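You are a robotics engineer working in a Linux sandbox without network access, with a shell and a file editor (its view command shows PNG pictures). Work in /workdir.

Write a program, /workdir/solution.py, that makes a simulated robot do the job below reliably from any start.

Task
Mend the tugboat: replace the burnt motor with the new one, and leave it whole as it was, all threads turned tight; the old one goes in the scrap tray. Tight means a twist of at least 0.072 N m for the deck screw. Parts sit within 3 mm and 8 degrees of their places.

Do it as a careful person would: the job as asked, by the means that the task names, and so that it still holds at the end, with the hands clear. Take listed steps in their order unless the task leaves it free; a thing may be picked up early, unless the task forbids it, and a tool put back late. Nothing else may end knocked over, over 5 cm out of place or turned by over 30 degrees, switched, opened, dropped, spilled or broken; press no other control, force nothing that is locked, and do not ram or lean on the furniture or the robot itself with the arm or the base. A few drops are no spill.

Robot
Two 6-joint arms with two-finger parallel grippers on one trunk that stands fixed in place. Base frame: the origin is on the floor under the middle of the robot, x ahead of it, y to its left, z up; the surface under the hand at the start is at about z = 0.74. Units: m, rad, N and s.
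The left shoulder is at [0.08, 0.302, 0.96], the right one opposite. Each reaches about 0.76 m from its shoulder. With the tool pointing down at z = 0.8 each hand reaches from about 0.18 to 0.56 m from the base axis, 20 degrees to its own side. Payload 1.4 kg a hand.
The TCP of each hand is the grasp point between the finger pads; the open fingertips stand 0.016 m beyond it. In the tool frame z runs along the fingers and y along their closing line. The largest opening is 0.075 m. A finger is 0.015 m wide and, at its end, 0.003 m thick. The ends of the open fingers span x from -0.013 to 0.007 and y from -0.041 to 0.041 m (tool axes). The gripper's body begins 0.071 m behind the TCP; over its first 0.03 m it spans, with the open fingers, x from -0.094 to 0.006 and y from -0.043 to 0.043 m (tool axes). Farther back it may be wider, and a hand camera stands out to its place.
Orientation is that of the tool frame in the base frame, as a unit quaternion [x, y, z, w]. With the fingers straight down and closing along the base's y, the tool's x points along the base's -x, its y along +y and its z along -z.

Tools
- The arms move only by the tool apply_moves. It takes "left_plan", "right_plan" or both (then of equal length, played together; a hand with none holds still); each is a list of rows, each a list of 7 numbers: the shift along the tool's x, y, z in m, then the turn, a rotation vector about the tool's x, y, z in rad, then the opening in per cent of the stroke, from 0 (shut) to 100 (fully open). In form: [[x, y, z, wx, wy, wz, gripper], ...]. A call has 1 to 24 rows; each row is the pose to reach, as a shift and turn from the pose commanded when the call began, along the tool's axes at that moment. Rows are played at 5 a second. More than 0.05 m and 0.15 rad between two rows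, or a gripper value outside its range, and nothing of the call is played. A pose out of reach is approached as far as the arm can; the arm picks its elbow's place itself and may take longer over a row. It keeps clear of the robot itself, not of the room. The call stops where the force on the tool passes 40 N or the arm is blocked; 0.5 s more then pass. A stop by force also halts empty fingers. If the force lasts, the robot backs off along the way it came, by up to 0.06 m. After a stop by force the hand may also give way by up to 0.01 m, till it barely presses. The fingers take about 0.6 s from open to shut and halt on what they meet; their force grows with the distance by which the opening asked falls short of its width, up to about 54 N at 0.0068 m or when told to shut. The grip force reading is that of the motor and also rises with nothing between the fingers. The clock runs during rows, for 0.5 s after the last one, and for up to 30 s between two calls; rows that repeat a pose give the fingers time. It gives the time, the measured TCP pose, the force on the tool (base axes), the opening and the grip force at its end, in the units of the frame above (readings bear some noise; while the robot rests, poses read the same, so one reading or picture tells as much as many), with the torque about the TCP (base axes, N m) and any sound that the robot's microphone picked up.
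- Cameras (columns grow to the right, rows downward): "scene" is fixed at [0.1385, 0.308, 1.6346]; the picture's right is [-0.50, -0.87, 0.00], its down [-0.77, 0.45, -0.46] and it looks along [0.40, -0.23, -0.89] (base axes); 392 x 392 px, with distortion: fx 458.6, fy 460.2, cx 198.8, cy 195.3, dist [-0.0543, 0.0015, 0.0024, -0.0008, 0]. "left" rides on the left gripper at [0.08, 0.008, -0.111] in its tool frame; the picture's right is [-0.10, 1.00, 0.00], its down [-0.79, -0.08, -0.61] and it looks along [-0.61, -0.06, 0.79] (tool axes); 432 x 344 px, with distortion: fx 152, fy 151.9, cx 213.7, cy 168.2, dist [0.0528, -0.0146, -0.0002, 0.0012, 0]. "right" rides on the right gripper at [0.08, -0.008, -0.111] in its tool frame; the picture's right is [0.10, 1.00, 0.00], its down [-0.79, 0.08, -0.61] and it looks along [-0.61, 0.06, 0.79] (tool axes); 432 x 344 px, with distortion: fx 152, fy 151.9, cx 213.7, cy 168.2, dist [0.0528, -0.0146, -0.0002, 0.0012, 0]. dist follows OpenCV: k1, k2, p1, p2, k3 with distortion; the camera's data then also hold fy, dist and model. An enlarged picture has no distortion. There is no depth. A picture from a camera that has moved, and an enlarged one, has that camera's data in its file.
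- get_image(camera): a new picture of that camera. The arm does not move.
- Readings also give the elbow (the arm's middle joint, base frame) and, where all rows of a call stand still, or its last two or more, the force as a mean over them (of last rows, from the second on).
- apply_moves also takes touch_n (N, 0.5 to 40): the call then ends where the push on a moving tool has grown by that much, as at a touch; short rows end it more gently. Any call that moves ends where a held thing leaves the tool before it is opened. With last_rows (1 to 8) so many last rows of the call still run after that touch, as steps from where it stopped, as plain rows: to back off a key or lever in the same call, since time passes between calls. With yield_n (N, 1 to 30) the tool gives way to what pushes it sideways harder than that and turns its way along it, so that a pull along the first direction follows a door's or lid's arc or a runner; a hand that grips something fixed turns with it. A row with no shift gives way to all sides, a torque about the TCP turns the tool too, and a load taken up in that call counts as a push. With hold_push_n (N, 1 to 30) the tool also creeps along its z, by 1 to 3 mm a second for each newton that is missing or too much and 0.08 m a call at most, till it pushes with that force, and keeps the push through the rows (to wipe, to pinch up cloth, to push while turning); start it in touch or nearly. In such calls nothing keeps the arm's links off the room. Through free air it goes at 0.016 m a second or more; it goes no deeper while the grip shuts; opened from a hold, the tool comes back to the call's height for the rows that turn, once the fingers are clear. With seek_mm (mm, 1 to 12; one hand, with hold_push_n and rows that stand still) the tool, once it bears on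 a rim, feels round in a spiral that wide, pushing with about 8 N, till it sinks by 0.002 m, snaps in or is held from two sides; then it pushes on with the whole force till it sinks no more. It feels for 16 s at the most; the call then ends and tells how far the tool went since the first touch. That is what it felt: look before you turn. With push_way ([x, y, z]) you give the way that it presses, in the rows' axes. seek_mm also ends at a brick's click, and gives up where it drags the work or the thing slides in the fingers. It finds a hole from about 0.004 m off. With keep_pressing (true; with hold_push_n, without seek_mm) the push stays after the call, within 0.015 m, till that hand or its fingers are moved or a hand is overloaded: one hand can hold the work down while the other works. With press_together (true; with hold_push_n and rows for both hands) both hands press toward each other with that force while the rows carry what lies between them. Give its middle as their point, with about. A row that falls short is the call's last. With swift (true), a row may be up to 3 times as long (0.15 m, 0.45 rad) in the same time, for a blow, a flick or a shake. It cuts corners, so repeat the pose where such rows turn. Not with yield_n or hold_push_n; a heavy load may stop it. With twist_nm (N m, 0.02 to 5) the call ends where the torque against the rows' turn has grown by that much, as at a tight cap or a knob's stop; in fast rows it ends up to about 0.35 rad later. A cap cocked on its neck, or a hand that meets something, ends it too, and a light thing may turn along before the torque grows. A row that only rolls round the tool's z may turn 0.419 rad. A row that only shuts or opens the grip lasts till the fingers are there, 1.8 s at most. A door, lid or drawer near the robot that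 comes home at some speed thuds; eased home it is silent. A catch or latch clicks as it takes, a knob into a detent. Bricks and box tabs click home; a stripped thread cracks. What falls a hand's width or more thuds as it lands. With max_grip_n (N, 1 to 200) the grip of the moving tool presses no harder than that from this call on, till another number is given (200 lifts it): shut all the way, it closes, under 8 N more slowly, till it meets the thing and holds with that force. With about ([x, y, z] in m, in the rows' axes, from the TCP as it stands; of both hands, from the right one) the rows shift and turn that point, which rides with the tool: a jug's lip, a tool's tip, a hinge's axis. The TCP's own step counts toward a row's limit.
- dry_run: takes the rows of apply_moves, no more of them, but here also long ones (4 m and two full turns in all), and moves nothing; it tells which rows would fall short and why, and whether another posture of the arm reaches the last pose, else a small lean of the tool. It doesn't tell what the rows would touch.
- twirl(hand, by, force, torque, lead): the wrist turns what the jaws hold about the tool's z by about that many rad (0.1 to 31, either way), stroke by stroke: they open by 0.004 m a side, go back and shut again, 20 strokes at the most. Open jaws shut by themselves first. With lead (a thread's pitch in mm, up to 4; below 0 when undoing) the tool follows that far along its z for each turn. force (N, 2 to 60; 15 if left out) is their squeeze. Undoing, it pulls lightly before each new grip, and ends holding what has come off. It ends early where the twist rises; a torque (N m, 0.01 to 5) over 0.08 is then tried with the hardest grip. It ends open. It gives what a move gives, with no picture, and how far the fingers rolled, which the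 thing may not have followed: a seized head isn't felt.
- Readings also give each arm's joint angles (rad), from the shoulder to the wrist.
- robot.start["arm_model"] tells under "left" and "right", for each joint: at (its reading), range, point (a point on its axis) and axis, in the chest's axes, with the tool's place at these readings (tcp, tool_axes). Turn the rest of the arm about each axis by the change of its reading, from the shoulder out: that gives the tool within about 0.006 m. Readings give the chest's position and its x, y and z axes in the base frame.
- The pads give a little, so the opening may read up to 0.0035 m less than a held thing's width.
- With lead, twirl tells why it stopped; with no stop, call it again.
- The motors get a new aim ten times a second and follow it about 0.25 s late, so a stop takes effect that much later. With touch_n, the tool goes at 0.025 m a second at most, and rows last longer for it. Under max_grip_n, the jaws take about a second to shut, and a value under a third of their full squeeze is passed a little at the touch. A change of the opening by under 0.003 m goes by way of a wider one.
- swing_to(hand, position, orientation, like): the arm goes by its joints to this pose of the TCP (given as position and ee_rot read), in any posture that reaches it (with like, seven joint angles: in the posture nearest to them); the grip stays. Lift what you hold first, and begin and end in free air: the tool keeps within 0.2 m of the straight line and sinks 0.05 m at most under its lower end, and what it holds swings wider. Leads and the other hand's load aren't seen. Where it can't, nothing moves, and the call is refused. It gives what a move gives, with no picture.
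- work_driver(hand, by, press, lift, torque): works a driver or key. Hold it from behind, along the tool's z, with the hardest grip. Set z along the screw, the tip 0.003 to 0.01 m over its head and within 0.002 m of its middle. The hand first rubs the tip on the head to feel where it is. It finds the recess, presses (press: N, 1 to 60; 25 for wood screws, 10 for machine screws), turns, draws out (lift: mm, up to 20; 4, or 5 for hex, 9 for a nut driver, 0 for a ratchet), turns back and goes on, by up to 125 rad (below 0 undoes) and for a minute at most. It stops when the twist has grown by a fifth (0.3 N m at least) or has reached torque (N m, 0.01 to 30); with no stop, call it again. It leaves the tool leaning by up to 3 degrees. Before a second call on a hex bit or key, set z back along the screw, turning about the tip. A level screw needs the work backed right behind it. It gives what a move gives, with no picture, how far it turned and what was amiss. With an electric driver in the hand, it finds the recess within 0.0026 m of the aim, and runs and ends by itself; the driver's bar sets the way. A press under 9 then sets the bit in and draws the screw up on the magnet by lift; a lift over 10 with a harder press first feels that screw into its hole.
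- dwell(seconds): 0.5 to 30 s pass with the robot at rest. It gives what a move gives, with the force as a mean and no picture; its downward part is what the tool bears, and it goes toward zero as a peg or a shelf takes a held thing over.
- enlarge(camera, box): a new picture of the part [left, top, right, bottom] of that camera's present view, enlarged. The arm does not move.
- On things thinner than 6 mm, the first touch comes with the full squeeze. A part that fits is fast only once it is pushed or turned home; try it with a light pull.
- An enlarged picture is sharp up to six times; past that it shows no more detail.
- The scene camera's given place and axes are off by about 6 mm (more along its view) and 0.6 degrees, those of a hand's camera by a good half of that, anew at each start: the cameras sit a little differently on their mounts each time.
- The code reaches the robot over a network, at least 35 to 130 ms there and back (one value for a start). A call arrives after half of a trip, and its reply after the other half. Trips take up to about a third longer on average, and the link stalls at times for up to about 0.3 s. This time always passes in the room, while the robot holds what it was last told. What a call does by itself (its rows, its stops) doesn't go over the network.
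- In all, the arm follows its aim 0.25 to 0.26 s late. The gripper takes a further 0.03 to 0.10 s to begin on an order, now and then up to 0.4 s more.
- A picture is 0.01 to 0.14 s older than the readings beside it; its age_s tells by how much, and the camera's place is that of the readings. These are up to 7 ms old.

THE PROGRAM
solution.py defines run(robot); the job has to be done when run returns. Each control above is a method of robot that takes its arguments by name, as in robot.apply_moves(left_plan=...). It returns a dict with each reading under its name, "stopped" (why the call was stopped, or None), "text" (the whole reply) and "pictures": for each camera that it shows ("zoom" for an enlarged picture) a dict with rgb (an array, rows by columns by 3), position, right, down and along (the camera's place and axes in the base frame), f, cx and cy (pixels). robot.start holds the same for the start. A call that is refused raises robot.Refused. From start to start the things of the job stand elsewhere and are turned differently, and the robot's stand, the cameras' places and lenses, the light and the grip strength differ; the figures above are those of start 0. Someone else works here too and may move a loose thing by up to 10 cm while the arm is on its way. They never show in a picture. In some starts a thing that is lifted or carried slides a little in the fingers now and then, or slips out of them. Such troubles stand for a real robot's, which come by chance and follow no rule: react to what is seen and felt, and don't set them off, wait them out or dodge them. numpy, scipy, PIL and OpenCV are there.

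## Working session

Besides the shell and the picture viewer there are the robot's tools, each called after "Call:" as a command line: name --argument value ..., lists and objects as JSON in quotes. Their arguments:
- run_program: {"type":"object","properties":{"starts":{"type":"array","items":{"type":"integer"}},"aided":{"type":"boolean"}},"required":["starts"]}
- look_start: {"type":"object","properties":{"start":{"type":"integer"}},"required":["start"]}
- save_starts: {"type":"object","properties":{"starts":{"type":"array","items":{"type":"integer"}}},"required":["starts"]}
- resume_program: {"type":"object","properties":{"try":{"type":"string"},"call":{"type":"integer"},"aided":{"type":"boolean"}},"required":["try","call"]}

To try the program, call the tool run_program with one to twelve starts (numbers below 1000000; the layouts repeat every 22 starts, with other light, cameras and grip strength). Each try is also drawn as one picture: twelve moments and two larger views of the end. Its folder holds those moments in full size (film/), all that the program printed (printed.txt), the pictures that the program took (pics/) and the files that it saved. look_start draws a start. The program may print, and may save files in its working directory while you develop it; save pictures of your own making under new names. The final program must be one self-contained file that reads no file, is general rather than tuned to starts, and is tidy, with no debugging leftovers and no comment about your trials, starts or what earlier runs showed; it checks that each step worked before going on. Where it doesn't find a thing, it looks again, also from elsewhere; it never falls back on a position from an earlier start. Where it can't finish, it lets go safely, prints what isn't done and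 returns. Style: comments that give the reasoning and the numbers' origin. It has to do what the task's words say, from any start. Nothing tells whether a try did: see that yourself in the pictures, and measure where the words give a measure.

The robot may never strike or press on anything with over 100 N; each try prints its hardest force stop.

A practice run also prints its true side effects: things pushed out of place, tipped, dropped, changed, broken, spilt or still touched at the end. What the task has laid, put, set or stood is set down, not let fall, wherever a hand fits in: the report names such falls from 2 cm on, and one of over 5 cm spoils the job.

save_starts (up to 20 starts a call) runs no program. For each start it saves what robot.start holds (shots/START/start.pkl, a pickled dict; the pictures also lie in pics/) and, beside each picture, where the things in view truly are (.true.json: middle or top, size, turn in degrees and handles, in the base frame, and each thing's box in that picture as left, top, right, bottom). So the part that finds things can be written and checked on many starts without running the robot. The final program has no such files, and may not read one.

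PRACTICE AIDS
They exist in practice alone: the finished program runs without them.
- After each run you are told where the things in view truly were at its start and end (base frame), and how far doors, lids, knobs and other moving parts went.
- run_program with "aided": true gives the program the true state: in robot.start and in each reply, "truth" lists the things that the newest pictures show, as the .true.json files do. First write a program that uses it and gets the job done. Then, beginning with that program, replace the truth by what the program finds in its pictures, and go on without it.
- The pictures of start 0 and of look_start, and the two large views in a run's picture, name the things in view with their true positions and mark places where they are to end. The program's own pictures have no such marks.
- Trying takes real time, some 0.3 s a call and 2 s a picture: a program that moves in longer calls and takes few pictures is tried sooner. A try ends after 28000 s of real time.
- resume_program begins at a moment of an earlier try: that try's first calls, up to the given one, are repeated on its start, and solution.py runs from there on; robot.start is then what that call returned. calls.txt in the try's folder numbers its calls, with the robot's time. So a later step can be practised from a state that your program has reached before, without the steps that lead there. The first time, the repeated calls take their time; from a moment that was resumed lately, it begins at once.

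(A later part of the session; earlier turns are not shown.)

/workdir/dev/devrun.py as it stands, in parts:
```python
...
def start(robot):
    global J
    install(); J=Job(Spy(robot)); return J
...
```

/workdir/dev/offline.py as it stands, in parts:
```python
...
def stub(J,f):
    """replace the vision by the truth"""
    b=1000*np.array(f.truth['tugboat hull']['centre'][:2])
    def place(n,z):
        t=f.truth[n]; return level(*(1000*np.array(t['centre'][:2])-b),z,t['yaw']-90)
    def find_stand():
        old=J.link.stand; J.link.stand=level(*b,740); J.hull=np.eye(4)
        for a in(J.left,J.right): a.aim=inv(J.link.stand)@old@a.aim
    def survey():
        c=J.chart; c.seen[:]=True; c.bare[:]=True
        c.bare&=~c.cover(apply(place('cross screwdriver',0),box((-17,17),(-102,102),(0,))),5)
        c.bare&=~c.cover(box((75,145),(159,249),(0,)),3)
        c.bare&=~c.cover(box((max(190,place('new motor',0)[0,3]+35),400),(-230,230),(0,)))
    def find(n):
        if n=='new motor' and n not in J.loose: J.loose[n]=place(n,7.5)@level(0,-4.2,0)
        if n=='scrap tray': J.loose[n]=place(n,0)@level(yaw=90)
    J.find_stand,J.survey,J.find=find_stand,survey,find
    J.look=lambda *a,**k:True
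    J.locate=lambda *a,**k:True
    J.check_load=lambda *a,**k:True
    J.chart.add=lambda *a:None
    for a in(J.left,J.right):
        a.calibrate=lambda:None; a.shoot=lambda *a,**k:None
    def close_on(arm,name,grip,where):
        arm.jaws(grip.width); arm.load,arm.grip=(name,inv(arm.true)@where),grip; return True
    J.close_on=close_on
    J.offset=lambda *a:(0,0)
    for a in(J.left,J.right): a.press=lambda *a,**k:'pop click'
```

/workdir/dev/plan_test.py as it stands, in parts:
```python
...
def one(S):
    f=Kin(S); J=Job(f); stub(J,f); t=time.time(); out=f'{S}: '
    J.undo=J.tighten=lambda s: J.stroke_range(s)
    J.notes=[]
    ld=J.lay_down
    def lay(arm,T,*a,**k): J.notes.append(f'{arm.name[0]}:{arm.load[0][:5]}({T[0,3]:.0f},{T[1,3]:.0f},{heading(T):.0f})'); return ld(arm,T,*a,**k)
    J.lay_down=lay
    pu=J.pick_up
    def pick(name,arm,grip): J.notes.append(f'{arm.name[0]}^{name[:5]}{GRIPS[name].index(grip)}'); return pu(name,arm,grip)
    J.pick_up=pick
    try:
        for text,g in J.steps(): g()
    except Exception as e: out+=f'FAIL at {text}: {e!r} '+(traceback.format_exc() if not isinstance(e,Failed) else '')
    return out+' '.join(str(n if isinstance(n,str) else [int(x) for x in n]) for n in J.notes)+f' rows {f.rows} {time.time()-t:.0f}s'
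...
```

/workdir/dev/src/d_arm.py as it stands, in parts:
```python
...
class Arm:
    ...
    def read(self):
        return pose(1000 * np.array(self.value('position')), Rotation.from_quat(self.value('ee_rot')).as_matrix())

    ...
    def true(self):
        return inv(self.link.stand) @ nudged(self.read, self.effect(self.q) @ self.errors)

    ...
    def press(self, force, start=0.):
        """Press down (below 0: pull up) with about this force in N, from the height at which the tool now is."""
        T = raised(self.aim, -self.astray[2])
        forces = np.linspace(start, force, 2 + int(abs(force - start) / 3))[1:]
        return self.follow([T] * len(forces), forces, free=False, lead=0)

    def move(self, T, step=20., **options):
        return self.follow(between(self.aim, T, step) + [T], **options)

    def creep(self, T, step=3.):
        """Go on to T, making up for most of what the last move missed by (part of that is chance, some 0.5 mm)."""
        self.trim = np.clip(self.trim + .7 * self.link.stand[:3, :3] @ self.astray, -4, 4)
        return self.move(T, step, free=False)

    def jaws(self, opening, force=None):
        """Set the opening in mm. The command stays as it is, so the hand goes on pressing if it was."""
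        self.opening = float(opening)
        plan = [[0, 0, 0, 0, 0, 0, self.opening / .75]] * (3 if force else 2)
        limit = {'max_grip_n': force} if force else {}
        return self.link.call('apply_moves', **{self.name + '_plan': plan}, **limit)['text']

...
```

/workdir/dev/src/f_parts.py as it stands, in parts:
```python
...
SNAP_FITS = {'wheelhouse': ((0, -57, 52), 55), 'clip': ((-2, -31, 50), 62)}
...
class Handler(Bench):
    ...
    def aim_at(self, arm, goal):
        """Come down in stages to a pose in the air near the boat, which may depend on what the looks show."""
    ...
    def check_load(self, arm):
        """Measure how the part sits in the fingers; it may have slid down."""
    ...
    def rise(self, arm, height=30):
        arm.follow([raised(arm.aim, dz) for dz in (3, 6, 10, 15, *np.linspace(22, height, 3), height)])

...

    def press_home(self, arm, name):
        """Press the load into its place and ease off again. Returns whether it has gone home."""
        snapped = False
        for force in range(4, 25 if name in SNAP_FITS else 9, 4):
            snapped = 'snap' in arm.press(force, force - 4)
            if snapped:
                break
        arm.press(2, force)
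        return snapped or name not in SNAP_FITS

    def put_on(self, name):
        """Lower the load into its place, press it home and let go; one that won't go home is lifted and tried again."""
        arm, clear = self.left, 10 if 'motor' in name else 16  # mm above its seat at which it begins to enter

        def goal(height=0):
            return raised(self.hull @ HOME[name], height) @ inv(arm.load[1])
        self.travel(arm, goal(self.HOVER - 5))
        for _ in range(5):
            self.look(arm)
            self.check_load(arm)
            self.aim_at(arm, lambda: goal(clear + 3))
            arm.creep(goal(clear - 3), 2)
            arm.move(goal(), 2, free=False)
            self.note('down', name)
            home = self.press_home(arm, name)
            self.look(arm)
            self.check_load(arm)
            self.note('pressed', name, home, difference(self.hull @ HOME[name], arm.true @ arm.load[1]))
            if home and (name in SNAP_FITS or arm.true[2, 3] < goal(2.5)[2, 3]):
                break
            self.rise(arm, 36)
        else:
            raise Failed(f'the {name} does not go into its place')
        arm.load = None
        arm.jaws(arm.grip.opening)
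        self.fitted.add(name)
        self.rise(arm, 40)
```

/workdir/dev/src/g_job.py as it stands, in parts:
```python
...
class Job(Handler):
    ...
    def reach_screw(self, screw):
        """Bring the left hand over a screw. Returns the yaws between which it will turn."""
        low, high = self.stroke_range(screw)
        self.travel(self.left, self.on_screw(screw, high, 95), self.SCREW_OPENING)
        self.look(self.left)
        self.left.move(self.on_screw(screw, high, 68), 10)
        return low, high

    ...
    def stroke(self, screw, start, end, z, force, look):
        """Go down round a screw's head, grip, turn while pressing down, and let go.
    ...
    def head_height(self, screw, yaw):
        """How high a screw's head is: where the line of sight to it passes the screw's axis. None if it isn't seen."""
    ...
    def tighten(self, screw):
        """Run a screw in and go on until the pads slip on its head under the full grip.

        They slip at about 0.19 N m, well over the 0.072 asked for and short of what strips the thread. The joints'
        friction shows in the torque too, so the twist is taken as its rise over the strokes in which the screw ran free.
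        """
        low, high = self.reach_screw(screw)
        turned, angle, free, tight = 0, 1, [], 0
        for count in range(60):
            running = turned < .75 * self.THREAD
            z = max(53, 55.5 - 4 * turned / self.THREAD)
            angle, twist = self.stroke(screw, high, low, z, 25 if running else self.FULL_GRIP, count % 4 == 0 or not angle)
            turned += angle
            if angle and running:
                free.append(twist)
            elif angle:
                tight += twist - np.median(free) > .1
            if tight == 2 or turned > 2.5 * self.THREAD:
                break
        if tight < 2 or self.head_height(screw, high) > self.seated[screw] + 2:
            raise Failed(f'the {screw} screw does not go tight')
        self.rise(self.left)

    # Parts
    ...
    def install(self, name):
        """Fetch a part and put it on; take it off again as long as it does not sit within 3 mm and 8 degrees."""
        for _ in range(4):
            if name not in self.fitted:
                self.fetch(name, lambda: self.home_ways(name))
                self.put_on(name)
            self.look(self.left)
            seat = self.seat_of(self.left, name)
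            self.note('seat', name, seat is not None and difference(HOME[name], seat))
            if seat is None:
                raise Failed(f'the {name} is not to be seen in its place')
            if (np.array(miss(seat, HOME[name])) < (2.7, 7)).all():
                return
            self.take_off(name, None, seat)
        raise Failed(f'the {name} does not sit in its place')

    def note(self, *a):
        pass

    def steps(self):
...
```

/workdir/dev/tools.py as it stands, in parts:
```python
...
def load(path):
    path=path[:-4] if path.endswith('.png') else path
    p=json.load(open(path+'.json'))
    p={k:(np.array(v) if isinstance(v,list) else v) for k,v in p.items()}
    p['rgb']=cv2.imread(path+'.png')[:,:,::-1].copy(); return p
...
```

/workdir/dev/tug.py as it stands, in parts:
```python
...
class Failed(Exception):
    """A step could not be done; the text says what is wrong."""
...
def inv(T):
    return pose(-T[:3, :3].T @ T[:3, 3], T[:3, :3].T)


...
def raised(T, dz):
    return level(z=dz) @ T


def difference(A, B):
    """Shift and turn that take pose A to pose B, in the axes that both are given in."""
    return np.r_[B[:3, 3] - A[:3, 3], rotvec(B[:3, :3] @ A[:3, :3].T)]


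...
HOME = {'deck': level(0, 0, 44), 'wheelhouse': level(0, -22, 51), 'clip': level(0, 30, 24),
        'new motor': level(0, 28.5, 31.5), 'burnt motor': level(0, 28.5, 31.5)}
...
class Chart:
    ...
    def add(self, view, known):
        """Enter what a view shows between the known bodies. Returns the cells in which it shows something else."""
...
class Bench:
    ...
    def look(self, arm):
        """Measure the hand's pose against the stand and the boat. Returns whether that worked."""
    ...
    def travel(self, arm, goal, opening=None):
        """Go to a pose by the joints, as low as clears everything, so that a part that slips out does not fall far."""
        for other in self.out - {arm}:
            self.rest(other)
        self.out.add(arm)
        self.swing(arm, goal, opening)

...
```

```bash
cd /workdir/runs/041_start6; grep -E "NOTE|====|heard|!" log.txt | cut -c1-220 | head -60; sed -n '/===== 12/,$p' log.txt | cut -c1-200 | head -90
```

```text
===== 10 tighten the aft screw
   #477 NOTE turned aft 148.93 0.05 left tip [10.2 67.5 54. ] off (1.4 -0.1 -1.1 | -0.1 0.1 1.4) F [-8.7  0.   2. ] M [-0.01, 0.02, 0.05] gap 7.9 ff 37.3
   #482 NOTE turned aft 148.79 0.06 left tip [ 9.1 68.2 54.1] off (0.2 0.6 -0.8 | 0.2 -0.3 1.7) F [-10.6  -0.1   3.2] M [0.01, 0.01, 0.06] gap 7.9 ff 38.6
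   #487 NOTE turned aft 148.44 0.09 left tip [ 9.6 69.2 53.8] off (0.8 1.5 -1.0 | 0.2 0.3 1.8) F [-9.2 -1.1  3. ] M [0.15, -0.03, 0.09] gap 7.9 ff 31.8
   #492 NOTE turned aft 148.29 0.07 left tip [ 8.2 69.7 53.7] off (-0.5 2.0 -0.6 | 0.3 0.5 2.2) F [-10.8  -0.8   1.9] M [0.16, -0.03, 0.07] gap 7.9 ff 37.4
   #498 NOTE turned aft 147.98 0.11 left tip [ 8.7 68.4 53.9] off (-1.5 0.3 -0.9 | 0.2 0.6 2.2) F [-8.9 -1.2  2.6] M [0.07, -0.01, 0.11] gap 7.9 ff 39.9
   #503 NOTE turned aft 148.55 0.09 left tip [ 8.9 68.4 54. ] off (-1.3 0.3 -0.8 | 0.1 0.5 2.2) F [-10.6  -1.2   2.7] M [0.05, 0.05, 0.09] gap 7.9 ff 36.5
   #508 NOTE turned aft 148.73 0.1 left tip [ 8.2 68.2 54.1] off (-1.9 0.2 -0.6 | -0.1 0.7 2.1) F [-10.1  -1.6   2.8] M [0.13, 0.05, 0.1] gap 7.9 ff 39.1
   #513 NOTE turned aft 149.29 0.08 left tip [ 8.  68.  53.9] off (-2.0 -0.0 -0.8 | -0.1 0.9 1.5) F [-0.2 -0.3  6.7] M [0.12, 0.06, 0.08] gap 7.9 ff 34.8
   #519 NOTE turned aft 148.14 0.1 left tip [ 7.7 67.8 54.1] off (-2.5 -0.5 -0.6 | -0.2 0.5 2.5) F [-11.3  -0.9   3.3] M [0.17, 0.01, 0.1] gap 7.9 ff 35.9
   #524 NOTE turned aft 148.43 0.1 left tip [ 7.7 68.5 54.2] off (-2.3 0.2 -0.5 | 0.0 0.7 2.2) F [-10.8  -1.7   2.9] M [0.12, 0.01, 0.1] gap 7.9 ff 38.3
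   #529 NOTE turned aft 148.62 0.06 left tip [ 7.3 68.4 54. ] off (-2.7 0.1 -0.5 | 0.0 0.5 2.2) F [-10.9  -1.3   1.9] M [0.14, -0.05, 0.06] gap 7.6 ff 59.0
   #534 NOTE turned aft 148.32 0.13 left tip [ 7.9 69.5 54.1] off (-2.2 1.1 -0.8 | 0.3 0.8 2.6) F [-9.6 -1.3  3.1] M [0.14, 0.0, 0.13] gap 7.6 ff 58.4
   #540 NOTE turned aft 147.3 0.31 left tip [ 9.1 67.9 53.9] off (-0.6 -0.9 -0.2 | -0.1 0.5 3.5) F [-10.1  -0.6   3. ] M [0.1, 0.02, 0.31] gap 7.3 ff 58.8
   #545 NOTE turned aft 147.86 0.13 left tip [ 8.7 71.2 53.8] off (-0.9 2.3 -0.5 | 0.3 0.3 2.9) F [-10.7  -0.5   2.8] M [0.07, 0.0, 0.13] gap 7.3 ff 58.8
   #550 NOTE turned aft 148.13 0.16 left tip [ 8.6 72.  54.3] off (-1.0 3.1 -0.5 | 0.4 0.4 2.8) F [-9.9 -1.1  1.3] M [0.08, -0.05, 0.16] gap 7.3 ff 59.5
   #555 NOTE turned aft 147.67 0.28 left tip [ 8.6 71.4 54.1] off (-1.0 2.5 -0.4 | 0.3 0.5 3.2) F [-10.8  -1.3   1.3] M [0.11, 0.03, 0.28] gap 7.3 ff 58.8
   #559 NOTE head aft 1.0 [10.  69.5 56.8] left tip [ 9.9 74.7 62.7] off (-0.1 -0.3 -0.8 | -0.0 0.1 0.4) F [ 2.3 -0.5  1. ] M [-0.1, -0.04, -0.07] gap 20.5 ff 0.0
===== 11 tighten the fore screw
   #568 NOTE turned fore 148.62 0.06 left tip [ -6.8 -39.6  55.3] off (-0.4 -2.5 -0.6 | -0.6 0.7 1.8) F [-6.1 -0.2  1.6] M [0.16, -0.01, 0.06] gap 7.9 ff 34.1
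   #573 NOTE turned fore 149.13 0.05 left tip [ -4.6 -39.8  54.8] off (1.7 -2.7 -1.0 | -0.5 0.3 1.5) F [-9.3 -0.7  2.1] M [0.17, -0.01, 0.05] gap 7.9 ff 40.0
   #578 NOTE turned fore 148.63 0.09 left tip [ -7.1 -38.2  54.6] off (-0.8 -1.1 -1.0 | -0.5 0.5 2.0) F [-11.4   0.3   2.3] M [0.19, -0.02, 0.09] gap 7.9 ff 37.8
   #583 NOTE turned fore 150.01 0.05 left tip [ -7.2 -39.4  54.6] off (-0.7 -2.3 -1.0 | -0.6 0.5 0.6) F [-11.8   0.6   2. ] M [0.06, 0.0, 0.05] gap 7.9 ff 39.3
   #589 NOTE turned fore 147.77 0.11 left tip [ -7.  -36.4  53.2] off (-2.6 1.3 -1.1 | 0.4 0.9 2.3) F [-10.3   1.    4.4] M [0.19, -0.03, 0.11] gap 7.9 ff 39.6
   #594 NOTE turned fore 148.56 0.05 left tip [ -6.2 -37.2  52.9] off (-1.8 0.6 -1.3 | 0.0 0.8 2.2) F [-10.1   0.7   3.7] M [0.2, 0.0, 0.05] gap 7.9 ff 38.9
   #599 NOTE turned fore 148.58 0.1 left tip [ -6.6 -36.4  53.4] off (-2.1 1.2 -0.9 | 0.6 0.8 2.2) F [-10.7   1.6   3. ] M [0.14, -0.04, 0.1] gap 7.9 ff 33.7
   #604 NOTE turned fore 148.7 0.09 left tip [ -7.3 -36.2  52.9] off (-2.9 1.5 -1.2 | 0.0 0.7 2.0) F [-9.5  0.9  3.8] M [0.16, -0.02, 0.09] gap 7.9 ff 38.9
   #610 NOTE turned fore 148.56 0.09 left tip [ -7.1 -36.3  53.1] off (-2.3 1.3 -1.1 | 0.1 0.9 2.2) F [-9.5  1.3  4.1] M [0.1, -0.02, 0.09] gap 7.9 ff 23.8
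   #615 NOTE turned fore 148.31 0.07 left tip [ -6.8 -36.5  53.1] off (-2.1 1.1 -0.8 | 0.0 0.6 2.2) F [-10.1   0.7   6. ] M [0.16, 0.0, 0.07] gap 7.9 ff 35.7
   #620 NOTE turned fore 148.64 0.09 left tip [ -6.3 -37.   52.8] off (-1.5 0.7 -1.0 | 0.1 0.8 2.0) F [-9.6 -0.8  4.6] M [0.23, -0.12, 0.09] gap 7.6 ff 58.9
   #625 NOTE turned fore 148.53 0.07 left tip [ -6.7 -36.4  53.1] off (-2.1 1.2 -0.7 | 0.2 0.3 2.0) F [-10.8   0.9   5.4] M [0.3, 0.01, 0.07] gap 7.3 ff 59.3
   #631 NOTE turned fore 147.21 0.25 left tip [ -7.9 -36.5  53. ] off (-2.9 0.8 -0.9 | 0.2 1.2 3.3) F [-9.2  1.   5.2] M [0.1, -0.12, 0.25] gap 7.3 ff 58.4
   #636 NOTE turned fore 147.73 0.22 left tip [ -8.1 -34.8  52.7] off (-3.1 2.4 -0.9 | 0.6 1.2 2.9) F [-9.5  1.1  7.2] M [0.04, -0.04, 0.22] gap 7.3 ff 59.1
   #640 NOTE head fore 0.9 [ -5.4 -34.7  54.8] left tip [ -2.7 -33.1  65.3] off (1.2 -1.2 1.5 | -0.0 -0.1 -0.3) F [-13.    5.   -0.3] M [-0.08, 0.02, -0.04] gap 20.5 ff 0.0
===== 12 put the wheelhouse on
   #661 ! heard: snap
   #661 NOTE down wheelhouse left tip [  2.3 -34.2  68. ] off (0.5 -1.2 0.5 | -0.3 0.6 0.3) F [7.2 0.2 2.3] M [-0.04, 0.08, 0.01] gap 38.9 ff 26.0
   #670 NOTE pressed wheelhouse False (-0.4 -0.1 -0.1 | -0.8 0.2 0.2) left tip [  1.6 -34.   67.2] off (-0.6 -1.0 4.9 | -0.7 0.4 0.0) F [-1.2  2.7  3.9] M [-0.2, 0.04, 0.01] gap 38.9 ff 25.5
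   #679 NOTE down wheelhouse left tip [ -0.9 -34.8  68.1] off (-0.1 0.3 0.9 | 0.2 0.4 -0.1) F [-12.4   1.3   1.9] M [-0.04, 0.07, 0.01] gap 38.9 ff 25.4
   #688 NOTE pressed wheelhouse False (-0.3 0.2 -0.2 | -0.6 0.3 0.0) left tip [ -0.4 -34.5  67. ] off (0.3 1.1 4.9 | -0.5 0.5 0.0) F [-12.2   3.9   3.9] M [-0.23, 0.0, -0.02] gap 38.9 ff 25.4
   #697 NOTE down wheelhouse left tip [ -1.9 -35.   68.3] off (-0.0 0.2 1.3 | 0.8 0.2 -0.2) F [-15.    1.2   0. ] M [-0.07, 0.0, 0.04] gap 38.9 ff 26.3
   #706 NOTE pressed wheelhouse False (-0.5 0.2 -0.3 | -0.7 0.1 0.2) left tip [ -2.  -34.6  66.7] off (-0.9 0.3 5.2 | -0.6 0.3 0.1) F [8.7 1.4 5.2] M [-0.1, 0.12, -0.08] gap 38.9 ff 29.0
   #715 NOTE down wheelhouse left tip [ -2.4 -35.2  67.7] off (1.3 0.4 1.0 | 0.9 -0.1 0.5) F [-10.4   1.5   2.8] M [0.02, -0.07, 0.2] gap 38.9 ff 28.2
   #724 NOTE pressed wheelhouse False (-0.3 0.4 -0.5 | -0.4 0.0 0.1) left tip [ -2.2 -34.4  66.4] off (1.6 1.4 5.2 | -0.1 0.2 0.8) F [-2.1  3.8  4.9] M [-0.07, 0.02, 0.01] gap 38.9 ff 28.9
   #733 NOTE down wheelhouse left tip [ -2.4 -34.9  67. ] off (-0.8 0.8 0.4 | 0.5 0.6 0.5) F [9.5 1.6 4.9] M [-0.05, 0.12, -0.05] gap 38.9 ff 28.7
   #742 NOTE pressed wheelhouse False (-0.5 0.5 -0.2 | -0.2 0.2 0.2) left tip [ -1.7 -34.3  66.5] off (-1.2 1.4 5.1 | 0.0 0.5 0.1) F [9.5 3.3 6.9] M [-0.09, 0.14, -0.05] gap 38.9 ff 28.4
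    print('=====',k,text); f(); snapshot(k)
===== 12 put the wheelhouse on
#641 fetch wheelhouse
#641 .pick_up wheelhouse left Grip(place [  0 -10  17] (0.0 -4.7 31.6 | 116.4 -116.4 20.5) w39 skew0)
#641 ..travel left (-96.0 40.5 67.6 | 116.3 -116.5 20.5) 54
      v15 39/40 146/159 cam (1.8 -0.4 1.4 | 0.1 -0.4 -0.2) body (0.7 0.1 -0.0 | -0.0 0.1 2.0)
      v16 74/76 cam (0.0 -0.0 0.0 | 0.0 0.0 -0.0) body (-96.5 44.4 -0.1 | -0.3 -0.1 0.1)
   #645 move left tip [-99.3  36.4  48.4] off (-2.7 1.8 -0.5 | 0.5 0.6 0.5) F [-1.5  0.4  3.2] M [0.07, 0.05, -0.03] gap 54.5 ff 0.0
   #646 move left tip [-97.2  33.   41. ] off (-0.6 -1.4 0.0 | 0.1 0.5 0.5) F [ 1.  -0.4  1.9] M [0.07, 0.07, -0.05] gap 54.5 ff 0.2
      v17 74/76 cam (-0.0 0.0 -0.0 | 0.0 0.0 0.0) body (-95.4 44.4 -0.1 | -0.2 -0.0 0.2)
   #648 move left tip [-96.1  33.1  30.3] off (-0.6 -1.2 -0.6 | 0.0 0.6 0.4) F [-4.   0.6  3.2] M [0.08, 0.04, 0.02] gap 54.5 ff 0.1
   #649 move left tip [-94.3  34.8  16.9] off (1.2 0.4 -0.0 | 0.1 0.6 0.5) F [-1.1 -0.4  4. ] M [0.09, 0.08, 0.06] gap 54.5 ff 0.1
   #650 jaws left tip [-94.3  34.8  16.6] off (1.2 0.5 -0.3 | -0.1 0.7 0.5) F [-7.3 -1.1  3.7] M [0.16, 0.0, 0.02] gap 38.9 ff 25.7
#651 ..check_load left
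      v18 56/58 cam (0.0 0.0 0.0 | -0.0 0.0 0.0) body (-15.7 -0.4 27.3 | -117.0 116.4 -18.7)
   load (0.0 -6.0 31.0 | 117.0 -116.4 18.7)
   T@651 tugboat hull [ 1.  1. 35.] yaw -89.0 tilt 0 [ 8. 63.]
   T@651 wheelhouse [-93.  46.  52.] yaw -89.0 tilt 0 [36. 69.]
#652 put_on wheelhouse
#652 .travel left (1.9 -27.9 127.0 | 119.1 -114.3 18.9)
      v19 85/90 42/42 cam (-2.0 0.2 -2.5 | 0.1 0.5 -0.1) body (0.8 0.1 -0.0 | -0.0 0.1 2.2)
#654 .check_load left
      v20 56/58 cam (0.0 0.0 -0.0 | -0.0 0.0 -0.0) body (-15.9 -0.5 27.4 | -116.9 116.3 -18.6)
   load (0.0 -6.1 31.1 | 116.9 -116.3 18.6)
   T@654 tugboat hull [ 1.  1. 35.] yaw -89.0 tilt 0 [ 8. 63.]
   T@654 wheelhouse [ -2. -22. 106.] yaw -88.0 tilt 2 [ 88. 123.]
      v21 88/94 44/44 cam (1.1 0.2 0.8 | -0.0 -0.3 0.0) body (0.7 0.2 -0.0 | -0.0 0.1 2.1)
   #658 move left tip [  2.3 -33.2  91.5] off (0.3 -0.4 0.1 | 0.3 -0.1 0.3) F [-10.7   0.8   0.8] M [0.07, 0.03, -0.07] gap 38.9 ff 25.3
   #659 move left tip [  0.7 -32.9  86.6] off (-1.1 -0.1 0.2 | 0.4 0.5 0.3) F [2.1 0.4 1. ] M [0.04, 0.08, 0.0] gap 38.9 ff 25.6
   #660 move left tip [  2.2 -32.9  81.6] off (0.3 -0.1 1.2 | 0.2 0.3 0.2) F [-2.7  0.4  2.9] M [0.09, 0.07, 0.01] gap 38.9 ff 25.2
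   #661 ! heard: snap
   #661 move left tip [  2.3 -34.2  68. ] off (0.5 -1.2 0.5 | -0.3 0.6 0.3) F [7.2 0.2 2.3] M [-0.04, 0.08, 0.01] gap 38.9 ff 26.0
   #661 NOTE down wheelhouse left tip [  2.3 -34.2  68. ] off (0.5 -1.2 0.5 | -0.3 0.6 0.3) F [7.2 0.2 2.3] M [-0.04, 0.08, 0.01] gap 38.9 ff 26.0
   #662 press(4, 0) left tip [  2.  -33.7  67.5] off (0.2 -0.8 -0.5 | -0.1 0.4 0.2) F [11.2 -0.7  2.5] M [-0.12, 0.03, 0.03] gap 38.9 ff 25.5
   #663 press(8, 4) left tip [  1.5 -32.4  66.1] off (-0.3 0.4 -1.4 | 0.3 0.5 0.2) F [-10.2   0.7   2.7] M [-0.26, -0.07, 0.0] gap 38.9 ff 25.2
   #664 press(12, 8) left tip [  0.8 -34.   65.1] off (-1.0 -1.1 -1.0 | 0.2 0.6 0.1) F [ 2.8 -0.3  9.1] M [-0.13, -0.1, 0.05] gap 38.9 ff 25.5
   #665 press(16, 12) left tip [  0.9 -32.5  64. ] off (-0.8 0.3 -1.2 | 0.1 0.8 0.1) F [-8.9  0.3 13.3] M [0.15, -0.17, 0.14] gap 38.9 ff 25.2
   #666 press(20, 16) left tip [ -0.2 -33.5  62.8] off (-1.9 -0.6 -1.2 | -0.2 0.7 -0.2) F [-3.5  1.5 16. ] M [0.0, -0.21, 0.1] gap 38.9 ff 25.9
   #667 press(24, 20) left tip [ -0.6 -34.1  61.5] off (-2.2 -1.1 -1.3 | -0.3 1.0 -0.0) F [-4.9  2.  23.1] M [0.05, -0.24, 0.05] gap 38.9 ff 26.0
   #668 press(2, 24) left tip [  1.3 -34.1  66.5] off (-0.6 -1.0 4.9 | -0.7 0.4 0.0) F [-1.2  2.7  3.9] M [-0.2, 0.04, 0.01] gap 38.9 ff 25.5
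      v22 87/91 46/46 cam (0.3 0.2 0.7 | -0.1 -0.1 0.0) body (0.8 -1.0 -0.0 | -0.0 0.1 2.0)
#669 .check_load left
      v23 56/58 cam (-0.0 0.0 0.0 | -0.0 0.0 -0.0) body (-15.8 -0.6 27.1 | -116.8 116.2 -18.5)
   load (0.0 -6.1 30.8 | 116.8 -116.2 18.5)
   T@669 tugboat hull [ 1. -1. 36.] yaw -89.0 tilt 0 [ 8. 63.]
   T@669 wheelhouse [  2. -23.  68.] yaw -88.0 tilt 0 [51. 84.]
   #670 NOTE pressed wheelhouse False (-0.4 -0.1 -0.1 | -0.8 0.2 0.2) left tip [  1.6 -34.   67.2] off (-0.6 -1.0 4.9 | -0.7 0.4 0.0) F [-1.2  2.7  3.9] M [-0.2, 0.04, 0.01] gap 38.9 ff 25.5
   T@669 tugboat hull [ 1. -1. 36.] yaw -89.0 tilt 0 [ 8. 63.]
   T@669 wheelhouse [  2. -23.  68.] yaw -88.0 tilt 0 [51. 84.]
      v24 79/90 18/47 cam (-0.4 -0.1 -0.5 | 0.0 0.1 -0.1) body (0.4 -1.2 0.0 | -0.0 0.1 1.7)
#672 .check_load left
      v25 56/58 cam (0.0 0.0 0.0 | -0.0 0.0 -0.0) body (-15.8 -0.6 27.1 | -116.7 116.1 -18.4)
   load (0.0 -6.1 30.8 | 116.7 -116.1 18.4)
   T@672 tugboat hull [ 3.  0. 67.] yaw -89.0 tilt 1 [37. 96.]
   T@672 wheelhouse [  3. -22.  98.] yaw -88.0 tilt 1 [ 81. 115.]
      v26 81/87 15/44 cam (0.4 1.0 -0.1 | -0.0 -0.0 0.1) body (-0.9 -2.1 0.0 | -0.0 0.1 0.6)
   #676 move left tip [ -1.4 -34.9  90.5] off (-0.5 0.3 -0.7 | 0.0 0.6 -0.2) F [3.  0.1 0.2] M [-0.15, 0.1, 0.07] gap 38.9 ff 25.7
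   #677 move left tip [ -1.  -35.   86.7] off (-0.2 0.1 0.5 | 0.0 0.4 -0.1) F [-0.4  0.3  0. ] M [-0.08, 0.08, 0.04] gap 38.9 ff 26.0
   #678 move left tip [ -0.2 -35.5  81.5] off (0.6 -0.3 1.3 | 0.0 0.3 -0.1) F [-1.4  0.2  1.2] M [-0.12, 0.11, -0.02] gap 38.9 ff 25.4
   #679 move left tip [ -0.9 -34.8  68.1] off (-0.1 0.3 0.9 | 0.2 0.4 -0.1) F [-12.4   1.3   1.9] M [-0.04, 0.07, 0.01] gap 38.9 ff 25.4
   #679 NOTE down wheelhouse left tip [ -0.9 -34.8  68.1] off (-0.1 0.3 0.9 | 0.2 0.4 -0.1) F [-12.4   1.3   1.9] M [-0.04, 0.07, 0.01] gap 38.9 ff 25.4
   #680 press(4, 0) left tip [ -0.3 -33.6  67.7] off (0.6 1.5 -0.4 | 0.4 0.6 -0.2) F [-5.   0.5  0.7] M [-0.18, -0.03, 0.02] gap 38.9 ff 25.2
   #681 press(8, 4) left tip [ -0.6 -32.9  65.9] off (0.3 2.2 -1.7 | 0.5 0.7 -0.1) F [9.6 1.2 6.2] M [-0.03, -0.02, 0.03] gap 38.9 ff 25.3
   #682 press(12, 8) left tip [ -1.1 -33.8  64.8] off (-0.2 1.3 -1.1 | 0.6 0.7 -0.2) F [-10.8   1.    8.8] M [0.05, -0.11, 0.04] gap 38.9 ff 25.5
   #683 press(16, 12) left tip [ -1.6 -33.7  63.9] off (-0.7 1.4 -0.9 | 0.3 0.8 -0.1) F [ 6.4  0.8 14.6] M [0.18, -0.13, -0.02] gap 38.9 ff 25.7
   #684 press(20, 16) left tip [ -2.1 -34.1  62.8] off (-1.2 1.1 -1.1 | 0.2 0.8 -0.1) F [ 2.8  1.2 18. ] M [0.12, -0.13, -0.05] gap 38.9 ff 25.6
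   #685 press(24, 20) left tip [ -2.7 -34.4  61.4] off (-1.7 0.8 -1.4 | 0.1 0.9 -0.2) F [-4.6  3.2 21.2] M [0.07, -0.16, -0.02] gap 38.9 ff 25.9
   #686 press(2, 24) left tip [ -0.5 -34.2  66.4] off (0.3 1.1 4.9 | -0.5 0.5 0.0) F [-12.2   3.9   3.9] M [-0.23, 0.0, -0.02] gap 38.9 ff 25.4
      v27 88/91 49/49 cam (0.1 -0.3 0.6 | 0.0 -0.1 -0.0) body (-0.3 -1.8 0.0 | -0.0 0.1 0.6)
#687 .check_load left
      v28 56/58 cam (-0.0 0.0 0.0 | -0.0 -0.0 -0.0) body (-15.8 -0.7 27.1 | -116.8 116.1 -18.2)
   load (0.0 -6.1 30.7 | 116.8 -116.1 18.2)
   T@687 tugboat hull [ 0. -1. 36.] yaw -91.0 tilt 0 [ 8. 64.]
   T@687 wheelhouse [  0. -23.  68.] yaw -90.0 tilt 0 [51. 84.]
   #688 NOTE pressed wheelhouse False (-0.3 0.2 -0.2 | -0.6 0.3 0.0) left tip [ -0.4 -34.5  67. ] off (0.3 1.1 4.9 | -0.5 0.5 0.0) F [-12.2   3.9   3.9] M [-0.23, 0.0, -0.02] gap 38.9 ff 25.4
   T@687 tugboat hull [ 0. -1. 36.] yaw -91.0 tilt 0 [ 8. 64.]
   T@687 wheelhouse [  0. -23.  68.] yaw -90.0 tilt 0 [51. 84.]
      v29 80/89 21/47 cam (-0.5 -0.1 -0.7 | -0.0 0.1 -0.1) body (-1.2 -2.1 0.0 | -0.0 0.1 -0.1)
#690 .check_load left
      v30 56/58 cam (-0.0 0.0 0.0 | -0.0 -0.0 -0.0) body (-15.7 -0.8 27.1 | -116.9 116.0 -18.0)
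   load (0.0 -6.1 30.7 | 116.9 -116.0 18.0)
   T@690 tugboat hull [ 1. -1. 67.] yaw -91.0 tilt 1 [38. 97.]
   T@690 wheelhouse [  1. -24.  99.] yaw -90.0 tilt 1 [ 82. 116.]
      v31 85/93 17/47 cam (-0.2 -0.0 -0.5 | 0.0 0.1 -0.0) body (-1.4 -2.3 0.0 | -0.0 0.1 -0.2)
   #694 move left tip [ -3.7 -36.   87.7] off (-1.7 -0.7 -3.3 | 0.6 0.7 -0.2) F [-0.4  1.5 -3.2] M [-0.12, 0.04, -0.02] gap 38.9 ff 25.5
   #695 move left tip [ -2.  -36.3  86. ] off (-0.2 -1.1 -0.0 | 0.6 0.4 -0.2) F [-3.4  0.2 -0.4] M [-0.11, 0.08, 0.01] gap 38.9 ff 25.4
   #696 move left tip [ -1.7 -35.8  80.5] off (0.1 -0.5 0.5 | 0.4 0.2 -0.1) F [ 3.  -0.6  0.8] M [-0.11, 0.08, 0.0] gap 38.9 ff 25.1
   #697 move left tip [ -1.9 -35.   68.3] off (-0.0 0.2 1.3 | 0.8 0.2 -0.2) F [-15.    1.2   0. ] M [-0.07, 0.0, 0.04] gap 38.9 ff 26.3
   #697 NOTE down wheelhouse left tip [ -1.9 -35.   68.3] off (-0.0 0.2 1.3 | 0.8 0.2 -0.2) F [-15.    1.2   0. ] M [-0.07, 0.0, 0.04] gap 38.9 ff 26.3
   #698 press(4, 0) left tip [ -1.9 -33.6  67.7] off (-0.1 1.6 -0.5 | 0.8 0.2 0.1) F [ 2.2 -0.6  1.4] M [-0.12, 0.06, 0.01] gap 38.9 ff 25.5
   #699 press(8, 4) left tip [ -2.1 -33.3  65.8] off (-0.2 1.9 -1.8 | 0.8 0.5 -0.0) F [10.1 -0.4  5.4] M [0.04, -0.02, -0.01] gap 38.9 ff 25.4
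```

View /workdir/runs/041_start6/film.png

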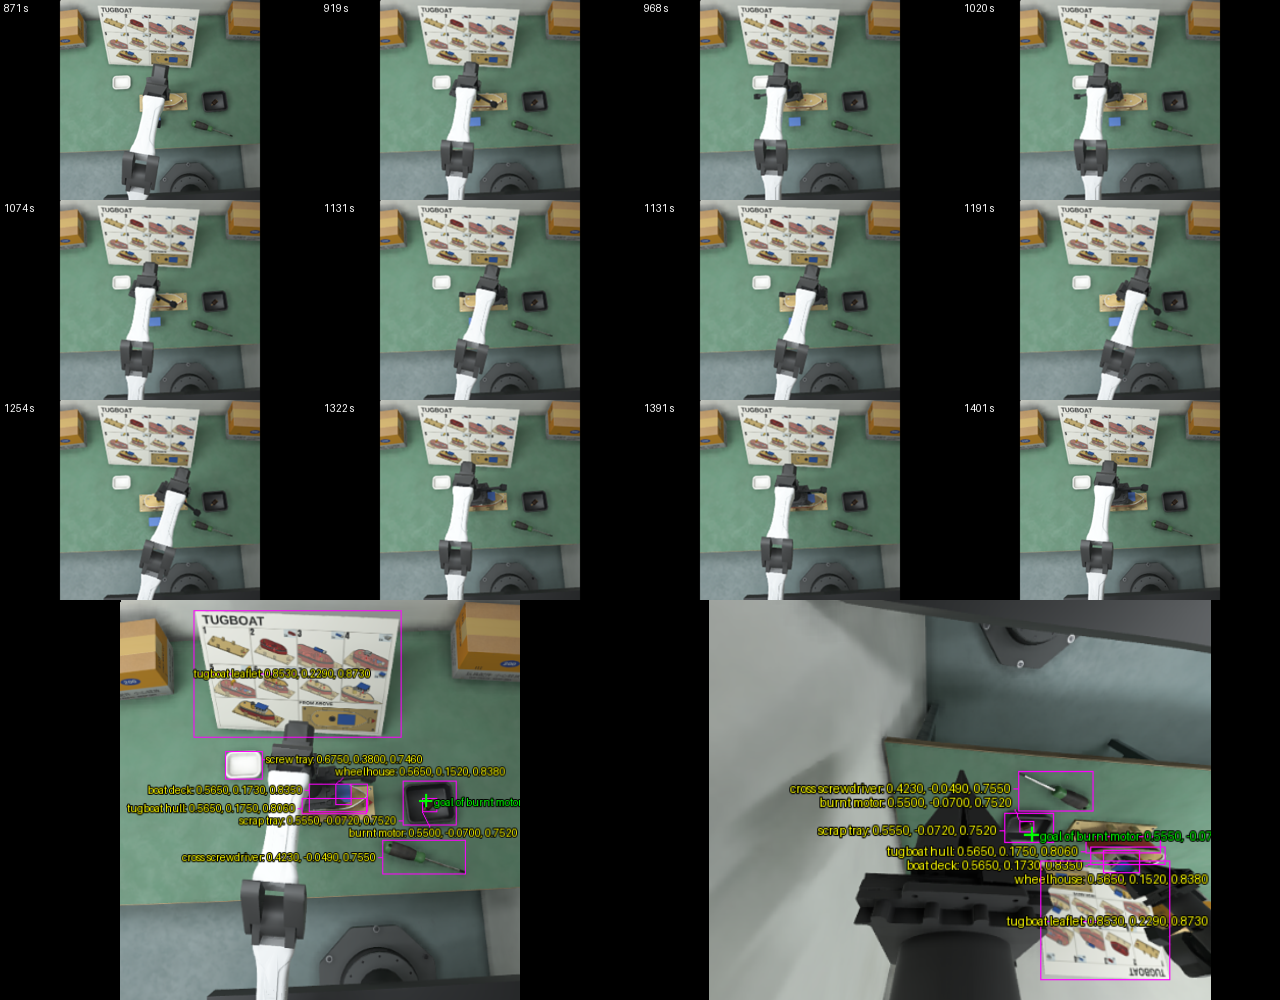

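```bash
cd /workdir/dev; python3 - <<'EOF'
def sub(path, old, new, count=1):
    s=open(path).read(); assert s.count(old)>=1, (path, old); open(path,'w').write(s.replace(old,new,count))
s=open('src/f_parts.py').read()
s=s[:s.index("    def press_home")]+'''    def put_on(self, name):
        """Lower the load into its place, press it home and let go; one that stays high is lifted and tried again.

        Returns whether it was heard to snap in.
        """
        arm, clear = self.left, 10 if 'motor' in name else 16  # mm above its seat at which it begins to enter

        def goal(height=0):
            return raised(self.hull @ HOME[name], height) @ inv(arm.load[1])
        self.travel(arm, goal(self.HOVER - 5))
        for _ in range(5):
            self.look(arm)
            self.check_load(arm)
            self.aim_at(arm, lambda: goal(clear + 3))
            arm.creep(goal(clear - 3), 2)
            heard, force = arm.move(goal(), 2, free=False), 0
            self.note('down', name)
            while force < (24 if name in SNAP_FITS and 'snap' not in heard else 8):
                heard += arm.press(force + 4, force)
                force += 4
            arm.press(2, force)
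            if 'snap' in heard:
                break
            self.look(arm)
            self.check_load(arm)
            self.note('pressed', name, difference(self.hull @ HOME[name], arm.true @ arm.load[1]))
            if arm.true[2, 3] < goal(2)[2, 3]:
                break
            self.rise(arm, 36)
        else:
            raise Failed(f'the {name} does not go into its place')
        arm.load = None
        arm.jaws(arm.grip.opening)
        self.fitted.add(name)
        self.rise(arm, 40)
        return 'snap' in heard
'''
open('src/f_parts.py','w').write(s)
sub('src/g_job.py','''                self.put_on(name)
''','''                if self.put_on(name):
                    return
''')
sub('src/g_job.py','''        They slip at about 0.19 N m, well over the 0.072 asked for and short of what strips the thread. The joints'
        friction shows in the torque too, so the twist is taken as its rise over the strokes in which the screw ran free.
        """
        low, high = self.reach_screw(screw)
        turned, angle, free, tight = 0, 1, [], 0
        for count in range(60):
            running = turned < .75 * self.THREAD
            z = max(53, 55.5 - 4 * turned / self.THREAD)
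            angle, twist = self.stroke(screw, high, low, z, 25 if running else self.FULL_GRIP, count % 4 == 0 or not angle)
            turned += angle
            if angle and running:
                free.append(twist)
            elif angle:
                tight += twist - np.median(free) > .1
            if tight == 2 or turned > 2.5 * self.THREAD:
                break
        if tight < 2 or self.head_height(screw, high) > self.seated[screw] + 2:
            raise Failed(f'the {screw} screw does not go tight')
        self.rise(self.left)
''','''        They slip at about 0.19 N m, well over the 0.072 asked for and short of what strips the thread. Friction in the
        joints shows in the torque too, so the twist is taken as its rise over the strokes in which the screw ran free.
        """
        low, high = self.reach_screw(screw)
        turned, angle, free, twists = 0, 1, [], []
        for count in range(60):
            force = 25 if turned < .75 * self.THREAD else self.FULL_GRIP
            z = max(53, 55.5 - 4 * turned / self.THREAD)
            angle, torque = self.stroke(screw, high, low, z, force, count % 4 == 0 or not angle)
            turned += angle
            if angle and force < self.FULL_GRIP:
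                free.append(torque)
            elif angle:
                twists.append(torque - np.median(free))
            # One reading may be some 0.04 N m off, so two have to agree, unless the first is well clear of that.
            tight = sum(twist > .1 for twist in twists) > 1 or max(twists[:-1], default=0) > .15
            if tight or turned > 2.5 * self.THREAD:
                break
        if not tight or self.head_height(screw, high) > self.seated[screw] + 2:
            raise Failed(f'the {screw} screw does not go tight')
        self.rise(self.left)
''')
EOF
./build.sh
cat > ../solution.py <<'EOF'
import sys; sys.path.insert(0,'/workdir/dev')
import devrun as D
from dbg import *
def run(robot):
    J=D.start(robot)
    D.steps(0)
EOF
sed -i 's/J.undo=J.tighten=lambda s: J.stroke_range(s)/J.undo=J.tighten=lambda s: J.stroke_range(s); J.seat_of=lambda a,n: HOME[n]/' plan_test.py; sed -i "s/'pop click'/'pop snap'/" offline.py; time python3 plan_test.py 6 0
```

```text
6: l:wheel(-94,36,0) l:deck(-190,36,0) l:clip(-78,116,0) l:burnt(-14,148,0) l^burnt20 l:burnt(-23,-238,-140) l^new m0 l^clip0 l^deck0 l^wheel0 rows 1377 17s
0: l:wheel(-94,36,0) l:deck(-190,36,0) l:clip(-78,116,0) l:burnt(65,-204,120) l^new m0 l^clip0 l^deck2 l^wheel0 rows 1265 5s
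real	0m17.711s
user	0m22.248s
sys	0m0.301s
```

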